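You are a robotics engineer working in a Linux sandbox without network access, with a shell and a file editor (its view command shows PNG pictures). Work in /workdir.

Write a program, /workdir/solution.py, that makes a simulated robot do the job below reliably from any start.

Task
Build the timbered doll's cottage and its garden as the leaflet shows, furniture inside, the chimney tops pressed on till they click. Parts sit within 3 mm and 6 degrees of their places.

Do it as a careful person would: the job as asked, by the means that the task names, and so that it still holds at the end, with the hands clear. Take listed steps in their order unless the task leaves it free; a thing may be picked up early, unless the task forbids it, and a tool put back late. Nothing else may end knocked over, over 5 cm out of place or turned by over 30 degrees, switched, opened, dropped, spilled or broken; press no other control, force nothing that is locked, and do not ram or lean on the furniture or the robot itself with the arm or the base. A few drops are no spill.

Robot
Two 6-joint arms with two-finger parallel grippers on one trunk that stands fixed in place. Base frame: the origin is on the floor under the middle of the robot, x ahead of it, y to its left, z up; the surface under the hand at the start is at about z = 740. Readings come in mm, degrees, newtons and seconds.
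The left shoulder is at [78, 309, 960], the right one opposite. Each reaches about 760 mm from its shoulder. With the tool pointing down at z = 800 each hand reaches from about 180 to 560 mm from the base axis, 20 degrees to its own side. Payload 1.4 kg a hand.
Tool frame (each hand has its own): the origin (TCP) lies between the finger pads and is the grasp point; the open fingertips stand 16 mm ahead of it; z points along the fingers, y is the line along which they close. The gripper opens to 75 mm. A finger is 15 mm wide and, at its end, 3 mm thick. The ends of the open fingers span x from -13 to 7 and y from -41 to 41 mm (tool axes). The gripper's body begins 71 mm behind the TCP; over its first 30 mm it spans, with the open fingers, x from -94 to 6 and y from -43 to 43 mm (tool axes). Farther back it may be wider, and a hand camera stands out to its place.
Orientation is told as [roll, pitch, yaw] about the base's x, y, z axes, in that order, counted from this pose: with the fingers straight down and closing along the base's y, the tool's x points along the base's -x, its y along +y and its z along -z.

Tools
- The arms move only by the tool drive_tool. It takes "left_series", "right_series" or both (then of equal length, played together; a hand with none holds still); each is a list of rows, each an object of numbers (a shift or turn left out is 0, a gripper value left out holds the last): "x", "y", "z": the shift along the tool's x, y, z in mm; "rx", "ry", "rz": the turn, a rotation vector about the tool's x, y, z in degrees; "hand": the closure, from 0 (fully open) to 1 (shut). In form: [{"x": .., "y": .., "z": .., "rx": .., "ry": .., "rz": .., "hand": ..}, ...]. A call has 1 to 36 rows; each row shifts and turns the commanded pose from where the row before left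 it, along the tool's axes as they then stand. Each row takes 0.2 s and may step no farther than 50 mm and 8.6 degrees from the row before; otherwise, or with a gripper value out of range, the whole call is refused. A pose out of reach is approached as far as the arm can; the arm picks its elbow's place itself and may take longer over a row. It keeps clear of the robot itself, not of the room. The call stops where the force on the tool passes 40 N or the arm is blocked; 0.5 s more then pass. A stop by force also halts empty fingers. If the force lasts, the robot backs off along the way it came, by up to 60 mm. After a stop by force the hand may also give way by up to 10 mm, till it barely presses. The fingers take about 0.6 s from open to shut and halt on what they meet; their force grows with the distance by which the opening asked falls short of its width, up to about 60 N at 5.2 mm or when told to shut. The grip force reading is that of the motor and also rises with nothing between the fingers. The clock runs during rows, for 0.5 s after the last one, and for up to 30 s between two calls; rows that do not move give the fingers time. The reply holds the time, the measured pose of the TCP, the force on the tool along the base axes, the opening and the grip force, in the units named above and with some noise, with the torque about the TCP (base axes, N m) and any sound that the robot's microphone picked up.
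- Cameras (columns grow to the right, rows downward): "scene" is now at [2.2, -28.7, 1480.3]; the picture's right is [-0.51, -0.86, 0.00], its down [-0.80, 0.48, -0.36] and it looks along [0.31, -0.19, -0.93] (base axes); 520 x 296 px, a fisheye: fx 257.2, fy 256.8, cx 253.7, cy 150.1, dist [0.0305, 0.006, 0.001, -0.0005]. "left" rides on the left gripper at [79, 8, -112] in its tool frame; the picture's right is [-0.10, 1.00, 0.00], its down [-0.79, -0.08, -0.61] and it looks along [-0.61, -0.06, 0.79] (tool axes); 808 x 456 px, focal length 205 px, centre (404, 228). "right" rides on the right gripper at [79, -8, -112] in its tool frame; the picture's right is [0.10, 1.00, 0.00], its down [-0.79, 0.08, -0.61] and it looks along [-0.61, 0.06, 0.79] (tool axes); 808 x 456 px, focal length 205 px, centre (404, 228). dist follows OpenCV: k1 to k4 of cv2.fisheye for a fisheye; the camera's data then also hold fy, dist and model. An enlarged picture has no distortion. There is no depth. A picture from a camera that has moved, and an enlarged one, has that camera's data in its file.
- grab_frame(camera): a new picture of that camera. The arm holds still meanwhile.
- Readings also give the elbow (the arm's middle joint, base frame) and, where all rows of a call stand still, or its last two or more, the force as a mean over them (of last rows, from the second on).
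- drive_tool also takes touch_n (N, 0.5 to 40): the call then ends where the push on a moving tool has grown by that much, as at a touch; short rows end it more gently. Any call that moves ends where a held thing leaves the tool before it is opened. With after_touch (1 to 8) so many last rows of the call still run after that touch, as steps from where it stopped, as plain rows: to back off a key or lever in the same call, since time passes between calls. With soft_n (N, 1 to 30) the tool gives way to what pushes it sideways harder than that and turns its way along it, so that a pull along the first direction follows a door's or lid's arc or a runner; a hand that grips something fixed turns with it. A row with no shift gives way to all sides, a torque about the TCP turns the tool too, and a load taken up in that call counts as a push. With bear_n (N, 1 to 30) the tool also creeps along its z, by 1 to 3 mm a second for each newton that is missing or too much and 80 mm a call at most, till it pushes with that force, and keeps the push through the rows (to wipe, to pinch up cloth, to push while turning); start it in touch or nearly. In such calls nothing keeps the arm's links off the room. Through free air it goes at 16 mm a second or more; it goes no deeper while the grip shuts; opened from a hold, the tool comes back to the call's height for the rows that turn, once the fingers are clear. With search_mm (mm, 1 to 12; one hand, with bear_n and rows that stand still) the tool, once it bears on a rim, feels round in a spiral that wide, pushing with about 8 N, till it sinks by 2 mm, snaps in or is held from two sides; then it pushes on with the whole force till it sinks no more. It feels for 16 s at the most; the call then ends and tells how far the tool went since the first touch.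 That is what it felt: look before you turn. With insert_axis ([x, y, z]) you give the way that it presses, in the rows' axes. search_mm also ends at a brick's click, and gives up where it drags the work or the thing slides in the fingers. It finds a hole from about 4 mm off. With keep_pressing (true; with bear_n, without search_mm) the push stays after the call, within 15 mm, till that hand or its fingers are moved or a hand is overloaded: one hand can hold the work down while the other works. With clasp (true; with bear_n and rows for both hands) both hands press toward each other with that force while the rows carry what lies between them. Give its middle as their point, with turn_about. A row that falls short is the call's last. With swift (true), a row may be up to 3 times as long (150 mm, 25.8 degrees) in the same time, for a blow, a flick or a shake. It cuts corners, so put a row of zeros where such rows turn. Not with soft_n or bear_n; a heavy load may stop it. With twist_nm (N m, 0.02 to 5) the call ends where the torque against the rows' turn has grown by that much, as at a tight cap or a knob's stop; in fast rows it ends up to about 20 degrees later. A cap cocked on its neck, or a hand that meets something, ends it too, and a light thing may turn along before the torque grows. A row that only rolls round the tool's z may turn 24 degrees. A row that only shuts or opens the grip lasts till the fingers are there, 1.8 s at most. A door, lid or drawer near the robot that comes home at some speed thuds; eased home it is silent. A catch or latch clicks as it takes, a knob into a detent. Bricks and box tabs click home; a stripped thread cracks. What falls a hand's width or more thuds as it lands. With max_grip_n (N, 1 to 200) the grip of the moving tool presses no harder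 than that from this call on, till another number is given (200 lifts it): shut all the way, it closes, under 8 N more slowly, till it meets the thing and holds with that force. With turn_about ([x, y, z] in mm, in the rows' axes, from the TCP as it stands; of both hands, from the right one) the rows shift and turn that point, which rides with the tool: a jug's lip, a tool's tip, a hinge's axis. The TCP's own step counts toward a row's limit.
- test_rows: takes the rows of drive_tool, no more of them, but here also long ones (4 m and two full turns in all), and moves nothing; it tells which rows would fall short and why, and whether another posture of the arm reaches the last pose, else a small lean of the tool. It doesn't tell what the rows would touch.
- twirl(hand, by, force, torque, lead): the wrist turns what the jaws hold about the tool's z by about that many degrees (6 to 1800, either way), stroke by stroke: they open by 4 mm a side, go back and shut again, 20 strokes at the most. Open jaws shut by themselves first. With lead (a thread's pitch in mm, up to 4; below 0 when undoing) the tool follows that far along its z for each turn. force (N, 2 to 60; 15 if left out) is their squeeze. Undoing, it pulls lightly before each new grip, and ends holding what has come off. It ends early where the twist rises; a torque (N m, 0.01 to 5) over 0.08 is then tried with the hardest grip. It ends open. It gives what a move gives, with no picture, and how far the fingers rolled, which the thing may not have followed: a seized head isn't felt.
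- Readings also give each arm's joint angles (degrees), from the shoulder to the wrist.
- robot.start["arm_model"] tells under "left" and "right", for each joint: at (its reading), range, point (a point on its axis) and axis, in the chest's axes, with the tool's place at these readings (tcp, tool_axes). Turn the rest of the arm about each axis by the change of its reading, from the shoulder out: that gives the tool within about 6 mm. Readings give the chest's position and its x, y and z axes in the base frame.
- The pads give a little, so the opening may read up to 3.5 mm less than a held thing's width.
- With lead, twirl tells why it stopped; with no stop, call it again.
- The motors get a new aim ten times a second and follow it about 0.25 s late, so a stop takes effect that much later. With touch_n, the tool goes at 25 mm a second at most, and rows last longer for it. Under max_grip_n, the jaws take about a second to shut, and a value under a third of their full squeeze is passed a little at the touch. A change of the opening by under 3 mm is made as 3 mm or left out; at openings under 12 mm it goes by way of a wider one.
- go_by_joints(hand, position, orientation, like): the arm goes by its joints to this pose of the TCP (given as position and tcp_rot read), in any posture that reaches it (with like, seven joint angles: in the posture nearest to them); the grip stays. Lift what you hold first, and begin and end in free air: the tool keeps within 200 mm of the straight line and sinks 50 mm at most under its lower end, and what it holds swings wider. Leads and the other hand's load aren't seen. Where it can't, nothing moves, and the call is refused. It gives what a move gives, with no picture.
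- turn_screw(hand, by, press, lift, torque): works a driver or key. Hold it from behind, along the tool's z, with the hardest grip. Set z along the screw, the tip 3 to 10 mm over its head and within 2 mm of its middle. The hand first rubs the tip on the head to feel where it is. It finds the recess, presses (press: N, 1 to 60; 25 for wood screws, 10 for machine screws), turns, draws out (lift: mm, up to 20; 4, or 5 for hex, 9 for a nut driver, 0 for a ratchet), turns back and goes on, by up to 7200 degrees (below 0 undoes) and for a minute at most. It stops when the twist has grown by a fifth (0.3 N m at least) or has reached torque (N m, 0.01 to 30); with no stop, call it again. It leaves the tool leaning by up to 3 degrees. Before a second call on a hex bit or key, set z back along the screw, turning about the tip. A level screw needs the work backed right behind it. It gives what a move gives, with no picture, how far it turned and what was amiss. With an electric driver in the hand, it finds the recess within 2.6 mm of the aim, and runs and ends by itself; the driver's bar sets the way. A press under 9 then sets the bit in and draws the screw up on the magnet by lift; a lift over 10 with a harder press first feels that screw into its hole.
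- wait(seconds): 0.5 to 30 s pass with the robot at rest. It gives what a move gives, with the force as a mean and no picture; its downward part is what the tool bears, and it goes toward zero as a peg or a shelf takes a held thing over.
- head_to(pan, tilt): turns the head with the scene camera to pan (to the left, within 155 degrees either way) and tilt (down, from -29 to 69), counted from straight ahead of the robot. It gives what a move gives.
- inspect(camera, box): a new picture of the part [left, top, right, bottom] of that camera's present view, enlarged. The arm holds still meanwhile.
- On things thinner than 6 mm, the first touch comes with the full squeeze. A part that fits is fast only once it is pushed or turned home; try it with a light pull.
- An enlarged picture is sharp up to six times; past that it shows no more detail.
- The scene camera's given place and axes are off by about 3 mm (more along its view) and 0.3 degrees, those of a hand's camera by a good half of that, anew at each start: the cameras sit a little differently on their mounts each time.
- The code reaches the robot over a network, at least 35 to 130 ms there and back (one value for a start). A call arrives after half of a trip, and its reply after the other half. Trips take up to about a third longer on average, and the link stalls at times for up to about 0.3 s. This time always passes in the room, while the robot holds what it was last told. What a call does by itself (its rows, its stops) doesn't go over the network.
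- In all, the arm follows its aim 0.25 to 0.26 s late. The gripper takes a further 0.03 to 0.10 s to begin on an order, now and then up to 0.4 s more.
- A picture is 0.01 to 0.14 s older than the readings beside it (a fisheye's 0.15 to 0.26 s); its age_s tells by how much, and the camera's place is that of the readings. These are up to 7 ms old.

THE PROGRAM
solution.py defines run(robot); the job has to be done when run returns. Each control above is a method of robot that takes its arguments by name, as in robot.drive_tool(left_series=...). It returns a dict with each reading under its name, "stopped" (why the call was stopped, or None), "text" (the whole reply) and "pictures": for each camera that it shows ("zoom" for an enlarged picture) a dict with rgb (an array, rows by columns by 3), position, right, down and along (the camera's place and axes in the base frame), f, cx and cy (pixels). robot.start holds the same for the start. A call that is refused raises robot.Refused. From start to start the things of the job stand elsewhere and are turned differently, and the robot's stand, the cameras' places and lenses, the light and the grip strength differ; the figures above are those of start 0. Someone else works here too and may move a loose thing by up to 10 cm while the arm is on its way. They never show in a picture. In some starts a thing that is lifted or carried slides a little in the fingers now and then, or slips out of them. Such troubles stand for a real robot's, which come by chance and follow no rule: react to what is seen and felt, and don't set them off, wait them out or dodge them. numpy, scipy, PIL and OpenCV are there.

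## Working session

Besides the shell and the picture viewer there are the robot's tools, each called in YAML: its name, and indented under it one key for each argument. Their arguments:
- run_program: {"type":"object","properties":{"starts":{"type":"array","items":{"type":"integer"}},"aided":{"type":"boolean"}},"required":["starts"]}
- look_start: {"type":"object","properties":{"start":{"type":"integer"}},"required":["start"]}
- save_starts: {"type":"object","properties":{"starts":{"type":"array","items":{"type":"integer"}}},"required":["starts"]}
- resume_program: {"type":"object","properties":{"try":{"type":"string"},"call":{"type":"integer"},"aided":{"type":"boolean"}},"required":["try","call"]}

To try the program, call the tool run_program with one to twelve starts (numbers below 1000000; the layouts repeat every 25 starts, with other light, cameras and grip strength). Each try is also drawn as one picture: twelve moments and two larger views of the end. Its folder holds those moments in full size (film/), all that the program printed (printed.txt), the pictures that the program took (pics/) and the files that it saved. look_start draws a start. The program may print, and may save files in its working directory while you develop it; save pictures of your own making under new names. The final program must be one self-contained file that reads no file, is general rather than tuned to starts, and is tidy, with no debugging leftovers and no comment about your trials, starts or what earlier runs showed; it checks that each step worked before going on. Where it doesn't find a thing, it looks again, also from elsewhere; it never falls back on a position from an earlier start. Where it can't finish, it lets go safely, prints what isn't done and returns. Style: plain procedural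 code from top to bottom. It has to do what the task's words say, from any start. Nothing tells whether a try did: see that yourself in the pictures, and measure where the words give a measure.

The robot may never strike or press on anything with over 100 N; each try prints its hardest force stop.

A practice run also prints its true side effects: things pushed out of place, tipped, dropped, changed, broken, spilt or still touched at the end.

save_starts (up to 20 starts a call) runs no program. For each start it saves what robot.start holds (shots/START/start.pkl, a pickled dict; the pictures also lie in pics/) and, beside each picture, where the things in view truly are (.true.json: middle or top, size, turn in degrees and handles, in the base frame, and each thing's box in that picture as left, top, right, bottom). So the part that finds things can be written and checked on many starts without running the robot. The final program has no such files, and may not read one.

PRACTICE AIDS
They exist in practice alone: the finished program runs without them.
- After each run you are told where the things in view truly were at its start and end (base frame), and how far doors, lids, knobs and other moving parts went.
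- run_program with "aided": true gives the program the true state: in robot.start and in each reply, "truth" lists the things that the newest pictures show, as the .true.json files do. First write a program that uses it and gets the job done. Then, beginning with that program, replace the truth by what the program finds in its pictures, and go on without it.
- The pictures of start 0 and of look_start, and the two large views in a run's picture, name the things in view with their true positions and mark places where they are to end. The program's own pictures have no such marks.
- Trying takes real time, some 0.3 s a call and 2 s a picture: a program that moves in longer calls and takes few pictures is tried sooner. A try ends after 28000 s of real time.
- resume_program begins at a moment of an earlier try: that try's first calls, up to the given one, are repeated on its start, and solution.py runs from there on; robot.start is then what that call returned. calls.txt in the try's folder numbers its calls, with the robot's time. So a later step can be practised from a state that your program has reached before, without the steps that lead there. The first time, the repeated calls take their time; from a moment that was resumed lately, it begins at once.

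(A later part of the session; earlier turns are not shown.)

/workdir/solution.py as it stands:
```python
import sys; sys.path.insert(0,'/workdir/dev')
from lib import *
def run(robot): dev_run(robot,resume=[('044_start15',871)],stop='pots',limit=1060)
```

```bash
cd /workdir; wc -l src/*.py; cat dev/go.sh; ls runs | tail -20
```

```text
   171 src/a_geom.py
   256 src/b_kit.py
   236 src/c_see.py
   186 src/d_arm.py
   148 src/e_plan.py
   376 src/e_route.py
   170 src/f_move.py
   184 src/g_look.py
   407 src/h_find.py
   398 src/i_work.py
   123 src/y_run.py
  2655 total
#!/bin/bash
# go.sh "python kwargs for dev_run"
cat > /workdir/solution.py <<X
import sys; sys.path.insert(0,'/workdir/dev')
from lib import *
def run(robot): dev_run(robot,$1)
X
038_start14
038_start5
038_start8
039_start12
039_start14
040_start12
040_start14
041_start0
042_start0
043_start0
044_start1
044_start11
044_start14
044_start15
044_start4
044_start6
045_start15
046_start15
047_start15
048_start15
```

```bash
cd /workdir; cat src/i_work.py
```

```text
# ---------------------------------------------------------------------------
# Taking, passing and fitting parts
# ---------------------------------------------------------------------------

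FIRM, LIGHT = 200, 8  # limits of the grip's force


def nearest_variant(kind, T, like):
    """The pose that puts a part where T does and is most like the pose like."""
    if not kind["turns"]:
        R = T[:3, :3].T @ like[:3, :3]
        return T @ flat_pose(0, 0, 0, np.degrees(np.arctan2(R[1, 0] - R[0, 1], R[0, 0] + R[1, 1])))
    return min(variants(kind, T), key=lambda variant: gap(variant, like)[1])


def foot_errors(kind, T, goal):
    """How far the corners of a part's underside are beside their places at the most, and how far above them."""
    points = kind["shape"]["points"]
    foot = box_corners(points[points[:, 2] < 3].min(0), points[points[:, 2] < 3].max(0)) * [1, 1, 0] * bool(kind["turns"])
    errors = apply(T, foot) - apply(goal, foot)
    return np.linalg.norm(errors[:, :2], axis=1).max(), errors[:, 2].max()


def opening_for(job, part, hand, tool, width):
    """How wide the fingers may be opened around a part without meeting anything."""
    around = surroundings(job, hand, [part])
    rooms = {extra: clearance(around, finger_points(tool, width + extra), 3) for extra in (12, 9, 6)}
    return next(width + extra for extra, room in rooms.items() if room > rooms[6] - 0.3)


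def holds(job, part):
    return job["arms"][part["hand"]]["width"] > max(part["width"] - 4.5, 0.6)


def note_held(job, part, hand, leg, tool):
    """Notes that a hand has shut on a part, having aimed for the pose tool."""
    slide = twist_between(np.eye(4), inverse(tool) @ tool_of(job["arms"][hand])) * [1, 0, 1, 0, 1, 0]
    job["arms"][hand]["held"] = part
    part.update({"hand": hand, "T": None, "in hand": inverse(leg["G"] @ nudged(np.eye(4), slide)), "width": leg["width"],
                 "pad": leg["pad"], "expected": leg["expected"], "likeness": 0.7})


def note_free(job, part, T):
    part.update({"seen at": part_pose(job, part)[:3, 3], "T": T, "examined": False})
    job["arms"][part["hand"]]["held"], part["hand"] = None, None


def close_on(job, hand, tool, width, newtons=FIRM):
    """Slides the open fingers over a part to the true pose tool, and shuts them; tells whether they hold it."""
    arm = job["arms"][hand]
    approach(job, hand, backed(tool, BACK_OFF + 6), backed(tool, 20))
    for tolerance in (1.2, 1.5, 1.8, 4):
        error = approach(job, hand, backed(tool, 16), tool)
        DEBUG("   close_on", error[:3], np.degrees(error[3:]))
        if "out of reach" in job["reply"]["text"] and np.linalg.norm(error[:3]) > 3:
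            break
        if np.linalg.norm(error[:3]) < tolerance:
            set_opening(job, hand, 0, max_grip_n=newtons)
            DEBUG("   grip", arm["width"], width, job["reply"][hand + "_grasp_force"])
            return max(width - 4.5, 0.6) < arm["width"] < width + (2 if newtons == FIRM else 6)
    return False


def lift(job, hand, rise, **options):
    """Raises the tool straight up, and then further from the shoulder."""
    arm, tool = job["arms"][hand], tool_of(job["arms"][hand])
    aims = aims_through(arm, line(tool, shifted(tool, rise * Z), 7)) if rise else [arm["aim"]]
    q = solve_joints(arm, aims[-1])[0]
    drive(job, hand, aims + eased(arm, q, q - [0, 3.5, 0, 0, 0, 0], 30), still=0, **options)


def withdraw(job, hand, opening):
    """Opens the fingers and draws them back."""
    tool = tool_of(job["arms"][hand])
    set_opening(job, hand, opening)
    glide(job, hand, line(tool, shifted(backed(tool, BACK_OFF), 3 * Z), 7))


def grasp(job, part, leg):
    """Shuts a hand on a part, unless a last look shows that it does not lie as was thought; tells whether it is held."""
    hand, kind, thought = leg["hand"], KINDS[part["kind"]], part["T"]
    opening = opening_for(job, part, hand, leg["tool"], leg["width"] + abs(leg["lean"]) / 3)
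    part["tried"].append((hand, leg["tool"]))
    arrive(job, hand, backed(leg["tool"], BACK_OFF), opening)
    take_stock(job, hand, corners_of(kind, thought, 90), part)
    view, bodies = look(job, hand, corners_of(kind, thought, 8)), scenery(job, [part])
    T, _, found = fit_near(kind, [view], bodies, thought, spread((1.5, 1.5, 0.5), (1, 1, 2.5)))
    DEBUG("   last look %.2f" % found, twist_between(thought, T)[:3], np.degrees(twist_between(thought, T)[3:]))
    DEBUG_view(view, bodies, dict(part, T=T), "take")
    if not is_there(kind, T, [view], bodies, found) or gap(T, thought)[0] > 5 or gap(T, thought)[1] > 8:
        part["doubted"] = not part["doubted"]
        if part["doubted"]:
            part["examined"] = False
            return False
        # It has just been found there again, so this camera is at fault.
        T = thought
    part.update({"T": T, "doubted": False})
    # Leaning pads would wrench a part that stands in a slot, so they hold it lightly till it is out.
    tool = T @ inverse(thought) @ leg["tool"]
    if not close_on(job, hand, tool, leg["width"], LIGHT if leg["lean"] else FIRM):
        part["examined"] = False
        withdraw(job, hand, opening)
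        return False
    note_held(job, part, hand, leg, tool)
    return True


def take(job, part, leg):
    if grasp(job, part, leg):
        lift(job, leg["hand"], rise_at(part, part_pose(job, part)))
        if leg["lean"]:
            set_opening(job, leg["hand"], 0, max_grip_n=FIRM)
            DEBUG("   tightened", job["arms"][leg["hand"]]["width"], job["reply"][leg["hand"] + "_grasp_force"])


def find_in_hand(job, part, views, bodies):
    """Where a part that has slid or turned between the pads may be now."""
    kind, tool, dice = KINDS[part["kind"]], tool_of(job["arms"][part["hand"]]), job["dice"]
    views = [weigh(view, bodies, 4) for view in views]

    def vary(trials, step):
        slide = dice.normal(0, step, (len(trials), 3))
        return jostled(kind, trials, np.c_[4 * slide[:, :2] @ tool[:3, [0, 2]].T, 0.2 * slide[:, 2:] * tool[:3, 1]])

    seeds = vary(np.tile(part_pose(job, part), (1500, 1, 1)), 2.5)
    return climb(seeds, lambda trials: support_for(kind, trials, views)[0], vary)[0][0]


def is_pinched(job, part, T):
    """Whether a part at T would have anything between the pads."""
    x, y, z = apply(inverse(tool_of(job["arms"][part["hand"]])) @ T, KINDS[part["kind"]]["skin"]).T
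    between = y[(np.abs(z) < 16) & (x < FINGER_FRONT) & (x > np.interp(z, *np.array(FINGER)[::-1, :2].T))]
    return len(between) > 0 and abs(between.max() + between.min()) < 5


def measure_held(job, part, hands, points=np.zeros((0, 3))):
    """Finds how a held part sits in the hand, from views that also take in points; returns the views."""
    kind, T = KINDS[part["kind"]], part_pose(job, part)
    if not holds(job, part):
        raise Mishap(f"the {part['kind']} has slipped out")
    views, bodies = [look(job, hand, np.r_[corners_of(kind, T), points]) for hand in hands], scenery(job, [part])
    seen, cov, found = fit_near(kind, views, bodies, T, spread(2, 2))
    if found < 0.8 * part["likeness"] or not is_there(kind, seen, views, bodies, found):
        wider = [look(job, hand, np.r_[corners_of(kind, T, 25), points]) for hand in hands]
        guess = fit_part(kind, wider, bodies, find_in_hand(job, part, wider, bodies), spread(2, 3), (14, 8, 5, 3))[0]
        again = fit_part(kind, views, bodies, guess, spread(2, 2), (8, 5, 3, 2))
        DEBUG("   searched in hand %.2f -> %.2f" % (found, again[2]), gap(seen, again[0]))
        if again[2] > max(found + 0.1, 0.45) and is_pinched(job, part, again[0]) and is_there(kind, again[0], views, bodies, again[2]):
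            seen, cov, found = again
    DEBUG("   held %.2f" % found, ["%.2f" % v["found"] for v in views], twist_between(T, seen)[:3], np.degrees(twist_between(T, seen)[3:]), "sd", np.sqrt(np.diag(cov))[:3])
    DEBUG_view(views, bodies, dict(part, T=seen), "held")
    if found < 0.3:
        raise Mishap(f"the {part['kind']} cannot be made out in the hand")
    part.update({"in hand": inverse(tool_of(job["arms"][part["hand"]])) @ seen, "likeness": found})
    return views


def let_go(job, part):
    hand = part["hand"]
    relax(job, hand)
    opening = opening_for(job, part, hand, tool_of(job["arms"][hand]), part["width"])
    note_free(job, part, part_pose(job, part))
    withdraw(job, hand, opening)


def stand_up(job, part, lean, hands):
    """Loosens the grip on a panel that leans in the mouths of its grooves, and nudges it upright so that it slides down."""
    hand, kind, T = part["hand"], KINDS[part["kind"]], part_pose(job, part)
    tool, pad, goal = tool_of(job["arms"][hand]), apply(T, part["pad"]), nearest_variant(kind, part["goal"], T)
    wrist, slack = apply(tool, WRIST), 4 + 10 * np.tan(np.radians(abs(lean) + 8))
    axis = np.cross(pad - wrist, -unit(T[:3, 2] * [1, 1, 0]))
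    relax(job, hand)
    note_free(job, part, T)
    set_opening(job, hand, part["width"] + 2 * slack)
    last = tool
    for further in (-1, 2, 5, 8):
        angle = np.degrees((part["pad"][2] * np.sin(np.radians(abs(lean))) + slack + further) / np.linalg.norm(axis))
        nudge = turned(tool, turn(axis, angle), wrist)
        glide(job, hand, line(last, nudge, 1.5), still=4)
        views, last = [look(job, watcher, corners_of(kind, goal, 8)) for watcher in hands], nudge
        seen, _, found = fit_part(kind, views, scenery(job, [part]), goal, spread(1, 1), (5, 3, 2))
        DEBUG("   nudged", further, "found %.2f" % found, gap(seen, goal))
        if found > 0.55 and gap(seen, goal)[0] < 2:
            break
    withdraw(job, hand, part["width"] + 2 * slack + 3)


def set_down(job, part, leg, blindly=False):
    """Puts a held part on the mat, to be taken anew."""
    hand = part["hand"]
    arm = job["arms"][hand]
    arrive(job, hand, shifted(leg["tool"], 18 * Z))
    if not blindly:
        measure_held(job, part, [hand])
    tool = leg["T"] @ inverse(part["in hand"])
    if gap(tool, leg["tool"])[0] > 6 or gap(tool, leg["tool"])[1] > 8:
        return
    approach(job, hand, shifted(tool, 24 * Z), shifted(tool, 6 * Z))
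    drive(job, hand, [aim_for(arm, T) for T in line(shifted(tool, 6 * Z), tool, 3)] + [aim_for(arm, tool, -2 * Z)])
    let_go(job, part)
    part["T"] = leg["T"]
    lift(job, hand, 0)


def hand_over(job, part, leg):
    """Passes a held part to the other hand."""
    giver, taker = part["hand"], other_hand(part["hand"])
    thought, width = part["in hand"], part["width"]
    park(job, taker)
    travel(job, giver, joints_for(job["arms"][giver], leg["T"] @ inverse(thought)))
    grip = leg["turn"] @ leg["G"]
    travel(job, taker, joints_for(job["arms"][taker], backed(part_pose(job, part) @ grip, STAND_OFF)), leg["width"] + 12)
    approach(job, taker, backed(part_pose(job, part) @ grip, STAND_OFF - 3), backed(part_pose(job, part) @ grip, 45), 0.9)
    measure_held(job, part, [taker, giver])
    if gap(thought, part["in hand"])[0] > 4 or gap(thought, part["in hand"])[1] > 6:
        return
    tool = part_pose(job, part) @ grip
    if not close_on(job, taker, tool, leg["width"]):
        withdraw(job, taker, leg["width"] + 12)
        return
    job["arms"][giver]["held"] = None
    note_held(job, part, taker, leg, tool)
    withdraw(job, giver, width + 12)
    glide(job, giver, line(tool_of(job["arms"][giver]), backed(tool_of(job["arms"][giver]), 30), 15), still=0)
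    park(job, giver)


def call_watcher(job, hand, part, points):
    """Brings the other hand's camera to see a part, by points, from another side than a hand's own; returns the hands that see.

    A turned part shows well enough from straight across, where the fingers hide less of it.
    """
    helper, arm = other_hand(hand), job["arms"][hand]
    own = unit(((tool_of(arm) @ arm["mount"])[:3, 3] - points.mean(0)) * [1, 1, not KINDS[part["kind"]]["turns"]])
    return [hand] + [helper] * go_to_view(job, helper, points, lambda sides: 4 * (sides @ own) ** 2 + 2.5 * sides[:, 2] ** 2, subject=part)


def measure_bearer(job, part, views):
    bearer = bearer_of(job, part)
    if bearer:
        T, _, found = fit_near(KINDS[bearer["kind"]], views, scenery(job, [bearer]), bearer["T"], spread(0.8, 0.5))
        DEBUG("   bearer %.2f" % found, twist_between(bearer["goal"], T)[:3], np.degrees(twist_between(bearer["goal"], T)[3:]))
        bearer["T"] = T if found > 0.4 else bearer["T"]


def fit_in(job, part, leg):
    """Lowers a held part into its place, guided by the cameras, and lets it go."""
    hand, kind, depth = part["hand"], KINDS[part["kind"]], part["depth"]
    arm, lean = job["arms"][hand], turn(np.cross(leg["tool"][:3, 1], Z), leg["lean"])

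    def place(sunk):
        goal = nearest_variant(kind, goal_of(job, part), leg["T"])
        return pose(goal[:3, 3] + (depth - sunk) * Z, lean @ goal[:3, :3])

    def tool(sunk):
        return place(sunk) @ inverse(part["in hand"])

    def measure():
        measure_bearer(job, part, measure_held(job, part, hands, mouth))

    def errors(sunk):
        return foot_errors(kind, part_pose(job, part), place(sunk))

    def lower(start, end, newtons):
        aims = [aim_for(arm, T) for T in line(tool(start), tool(end), 4)]
        drive(job, hand, aims + [aim_for(arm, tool(end), -Z * newtons * share) for share in (0.5, 1)])
        DEBUG("   lowered to", end, "errors %.2f %.2f" % errors(end), arm["force"])

    planned, mouth = tool(0), corners_of(kind, place(0), 6) * [1, 1, 0] + (place(0)[2, 3] + 2) * Z
    part["tried"].append((hand, planned))
    arrive(job, hand, tool(-12))
    hands = call_watcher(job, hand, part, np.r_[mouth, corners_of(kind, place(-4), 0) if kind["turns"] else spots_on(kind, place(-12))])
    measure()
    if gap(planned, tool(0))[0] > 6 or gap(planned, tool(0))[1] > 7:
        return
    first, loose = min(leg["sunk"], 8), leg["lean"] or part["kind"] == "pot"
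    for attempt in range(12):
        for rehearsal in range(6):
            approach(job, hand, tool(-4 - RUN_UP), tool(-4))
            DEBUG("   hover %.2f %.2f" % errors(-4))
            if errors(-4)[0] < 0.5 + 0.1 * rehearsal and abs(errors(-4)[1]) < 3:
                break
        measure()
        DEBUG("   aligned %.2f %.2f" % errors(-4))
        if errors(-4)[0] < 0.9 + 0.05 * attempt:
            lower(-4, first, 1 if leg["lean"] else 3)
            if part["kind"] != "pot":
                measure()
            DEBUG("   entered %.2f %.2f" % errors(first))
            if errors(first)[1] < (first - 2.5 if loose else 1.3 + 0.25 * (first - 3)):
                break
    else:
        lift(job, hand, 15)
        raise Mishap(f"the {part['kind']} does not go in")
    if leg["sunk"] > first:
        lower(first, leg["sunk"], 3)
    if leg["lean"]:
        stand_up(job, part, leg["lean"], hands)
    else:
        let_go(job, part)
    check_placed(job, part, hands)
    lift(job, hand, 0)


def check_placed(job, part, hands):
    """Measures how a part that was let go sits, and marks it done if that is well."""
    kind, bodies, left_at = KINDS[part["kind"]], scenery(job, [part]), part["T"]
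    goal = nearest_variant(kind, goal_of(job, part), left_at)
    part.update({"T": goal, "examined": False})
    views = [look(job, hand, np.r_[corners_of(kind, goal, 8), corners_of(kind, left_at, 8)]) for hand in hands]
    T, _, found = fit_near(kind, views, bodies, goal, spread(2, 2))
    if found < 0.6:
        fits = [fit_part(kind, views, bodies, guess, spread(2, 2), (14, 8, 5, 3, 2)) for guess in line(goal, left_at, 6)]
        T, _, found = max(fits + [(T, None, found + 0.05)], key=lambda result: result[2])
    DEBUG("   placed %.2f off %.2f angle %.2f" % (found, *gap(T, nearest_variant(kind, goal, T))), T[:3, 3] - part["goal"][:3, 3])
    DEBUG_view(views, bodies, dict(part, T=T), "placed")
    if is_there(kind, T, views, bodies, found):
        part.update({"T": T, "examined": True})
        part["done"] = is_home(job, part)


def is_home(job, part):
    """Whether a part sits well in its place. A pot has to click first."""
    if part["T"] is None or part["kind"] == "pot" or not part["tried"]:
        return False
    off, angle = gap(part["T"], nearest_variant(KINDS[part["kind"]], goal_of(job, part), part["T"]))
    # The chimney and its pots will share the roof's error.
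    return angle < 3.5 and off < (min(1.3 + 0.15 * len(part["tried"]), 2.2) if part["kind"] == "roof" else 2)


def needs_pressing(job, part):
    """Whether a pot stands on its peg and has yet to click."""
    if part["kind"] != "pot" or part["hand"] or part["T"] is None:
        return False
    beside, above = foot_errors(KINDS["pot"], part["T"], goal_of(job, part))
    return beside < 2.5 and above < 5 and part["T"][2, 2] > 0.97


def pressing_grip(job, part):
    """The way to take a standing pot in which the arm is stiffest against a push down, or None."""
    kind, grounds, options = KINDS[part["kind"]], widened(ground_of(job, [part])), []
    grips = grips_of(kind)
    for hand, arm in job["arms"].items():
        for angle in range(0, 360, 15):
            stance = stances(arm, grips, (part["T"] @ flat_pose(0, 0, 0, angle))[None], 20, grounds)
            cost = stance["cost"] + grips["cost"] + 2 * bad_luck(part, hand, stance["tool"])
            for k in np.argsort(cost)[:min(4, np.isfinite(cost).sum())]:
                give = gap(aim_for(arm, stance["tool"][k]), aim_for(arm, stance["tool"][k], -10 * Z))[0] / 10
                options.append((cost[k] + 2 * give, {**some_of(stance, k), **some_of(grips, k), "hand": hand, "expected": -np.inf}))
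    options.sort(key=lambda option: option[0])
    DEBUG("pot press", [(round(c, 1), leg["hand"], round(angle_between(leg["tool"][:3, 2], -Z))) for c, leg in options[:4]])
    return next((leg for _, leg in options if arm_fits(job, part, leg["hand"], leg["tool"])), None)


def bear_down(job, hand, tool, newtons):
    """Pushes straight down at a true pose, and steers against any drift; returns the tool's error.

    What the joints give behind their motors shows as a sinking that the tool does not share.
    """
    arm = job["arms"][hand]
    drive(job, hand, [aim_for(arm, tool, -Z * newtons)], still=0)
    give = twist_between(tool_of(arm), tool_of(arm, -Z * newtons))
    error = twist_between(tool_of(arm), tool)
    error -= np.clip(error[2] / give[2], 0, 1) * give
    arm["bias"] += error * [0.8, 0.8, 0, 0.4, 0.4, 0.4]
    DEBUG("   pressed", newtons, -error[:3], np.degrees(-error[3:]), "give", give[:3], "bias", arm["bias"][:2], "F", arm["force"], job["clicks"])
    return error


def press_home(job, part):
    """Takes hold of a pot on its peg, presses it down harder and harder till it clicks, and eases off again."""
    leg, clicks = pressing_grip(job, part), job["clicks"]
    if leg is None:
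        raise Mishap("no way to press on the pot")
    hand, arm, kind = leg["hand"], job["arms"][leg["hand"]], KINDS[part["kind"]]
    if not grasp(job, part, leg):
        return
    tool = tool_of(arm)
    DEBUG_save(job, "held")
    try:
        for newtons in range(2, 32, 2):
            error = bear_down(job, hand, tool, newtons)
            if job["clicks"] > clicks or np.linalg.norm(error[:2]) > 5 or error[2] > 8:
                break
        for newtons in [*range(newtons - 3, 3, -3), 3, 2, 1]:
            bear_down(job, hand, tool, newtons)
    except Mishap as mishap:
        print(f"pressing the pot: {mishap}")
    let_go(job, part)
    if job["clicks"] > clicks:
        part.update({"T": goal_of(job, part), "done": True})
        measure_bearer(job, part, [look(job, hand, corners_of(kind, part["T"], 30))])
        part["T"] = goal_of(job, part)
    else:
        check_placed(job, part, [hand])
    lift(job, hand, 0)
```

```bash
cd /workdir; cat src/y_run.py; cat src/z*.py
```

```text
# ---------------------------------------------------------------------------
# The job
# ---------------------------------------------------------------------------

def new_job(robot):
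    job = {"robot": robot, "arms": {hand: make_arm(robot.start, hand) for hand in HANDS}, "parts": [], "clicks": 0,
           "dice": np.random.default_rng(0), "eye": np.eye(4), "kit": pose((520, 0, 749))}
    holders = list(HOLDERS)
    for name, goal, depth in STEPS:
        holder = next((holder for holder in holders if holder[0] == name), None)
        job["parts"].append({"kind": name, "goal": goal, "depth": depth, "hand": None, "done": False,
                             "seen at": np.zeros(3), "examined": True, "doubted": False, "tried": [],
                             "T": flat_pose(*holders.pop(holders.index(holder))[1:3]) if holder else None})
    for arm, side in zip(job["arms"].values(), (1, -1)):
        arm["kit"] = inverse(job["kit"])
        arm["park"] = solve_joints(arm, pose((200, 420 * side, 980), turn(Z, 30 * side) @ DOWN))[0]
    return job


def get_bearings(job):
    """Finds the kit and learns the arms' errors; tells whether the kit was found."""
    for hand, arm in job["arms"].items():
        drive(job, hand, eased(arm, arm["q"], arm["park"], 70))
    if not any(find_kit(job, pan) for pan in (0, -15, 15)):
        return False
    for hand in HANDS:
        calibrate_mount(job, hand)
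        attempt(job, calibrate_arm, hand)
        attempt(job, park, hand)
    DEBUG_save(job, "calibrated")
    return True


def recover(job):
    """After a mishap: notes what has slipped from the fingers and frees the hands."""
    for hand, arm in job["arms"].items():
        if arm["held"] and not holds(job, arm["held"]):
            note_free(job, arm["held"], None)
        if room_around(job, hand) < 8:
            get_clear(job, hand)


def attempt(job, step, *arguments):
    """Does a step and returns its result; after a mishap it frees the hands and returns None."""
    try:
        return step(job, *arguments)
    except (Mishap, job["robot"].Refused, ValueError) as mishap:
        DEBUG_trace(mishap)
        print(f"{step.__name__}: {mishap}")
    if step is not recover:
        attempt(job, recover)
    return None


def advance(job, part):
    """Does the next thing for a part; returns False if there is nothing that can be done."""
    if not part["hand"] and part["T"] is None:
        return survey(job, [part], part["seen at"])
    if not part["hand"] and not part["examined"]:
        examine(job, part)
        part["done"] = is_home(job, part)
    elif needs_pressing(job, part):
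        press_home(job, part)
    else:
        leg = next_leg(job, part)
        DEBUG_leg(job, part, leg)
        if leg is None:
            return False
        {"take": take, "table": set_down, "hand": hand_over, "goal": fit_in}[leg["to"]](job, part, leg)
    return True


def put_away(job, part):
    """Puts a held part down wherever there is room for it."""
    kind, arm, ground = KINDS[part["kind"]], job["arms"][part["hand"]], ground_of(job)
    grounds = widened(ground)
    legs = [some_of(stances(arm, held_grip(part), variants(kind, place), 40, grounds, leans), 0)
            for leans in (LEANS[:1], LEANS) for place in resting_places(job, kind, ground, rests_of(kind))]
    for leg in sorted(legs, key=lambda leg: leg["cost"]):
        if np.isfinite(leg["cost"]) and arm_fits(job, part, part["hand"], leg["tool"]):
            DEBUG(part["kind"], "table (put away)")
            return set_down(job, part, leg, blindly=True)


def build_in(job, part):
    """Gets one part into its place; tells whether that worked. Where it is stuck, it puts the part down and looks anew."""
    dead_ends = failures = legs = 0
    for _ in range(50):
        went_on = attempt(job, advance, part)
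        dead_ends += went_on is False
        failures = 0 if went_on else failures + 1
        legs = legs + 1 if part["hand"] else 0
        if part["done"] or dead_ends > 4:
            break
        if part["hand"] and (went_on is False or failures > 1 or legs > 5):
            attempt(job, put_away, part)
        elif went_on is False:
            part["examined"] = False
    for _ in range(4):
        if part["hand"]:
            attempt(job, put_away, part)
    return part["done"]


def build(job):
    attempt(job, survey, missing_parts(job), (0, 500))
    DEBUG_save(job, "surveyed")
    for part in job["parts"]:
        if not part["done"] and not build_in(job, part) and (part["hand"] or part["kind"] not in ("pot", "barrel", "tree", "fence")):
            break
        DEBUG_save(job, part["kind"])
    for hand in HANDS * 2:
        attempt(job, park, hand)


def run(robot):
    job = new_job(robot)
    if attempt(job, get_bearings):
        build(job)
    left = [part["kind"] for part in job["parts"] if not part["done"]]
    print("Not done: " + ", ".join(left) if left else "The cottage and its garden are built.")cat: 'src/z*.py': No such file or directory
```

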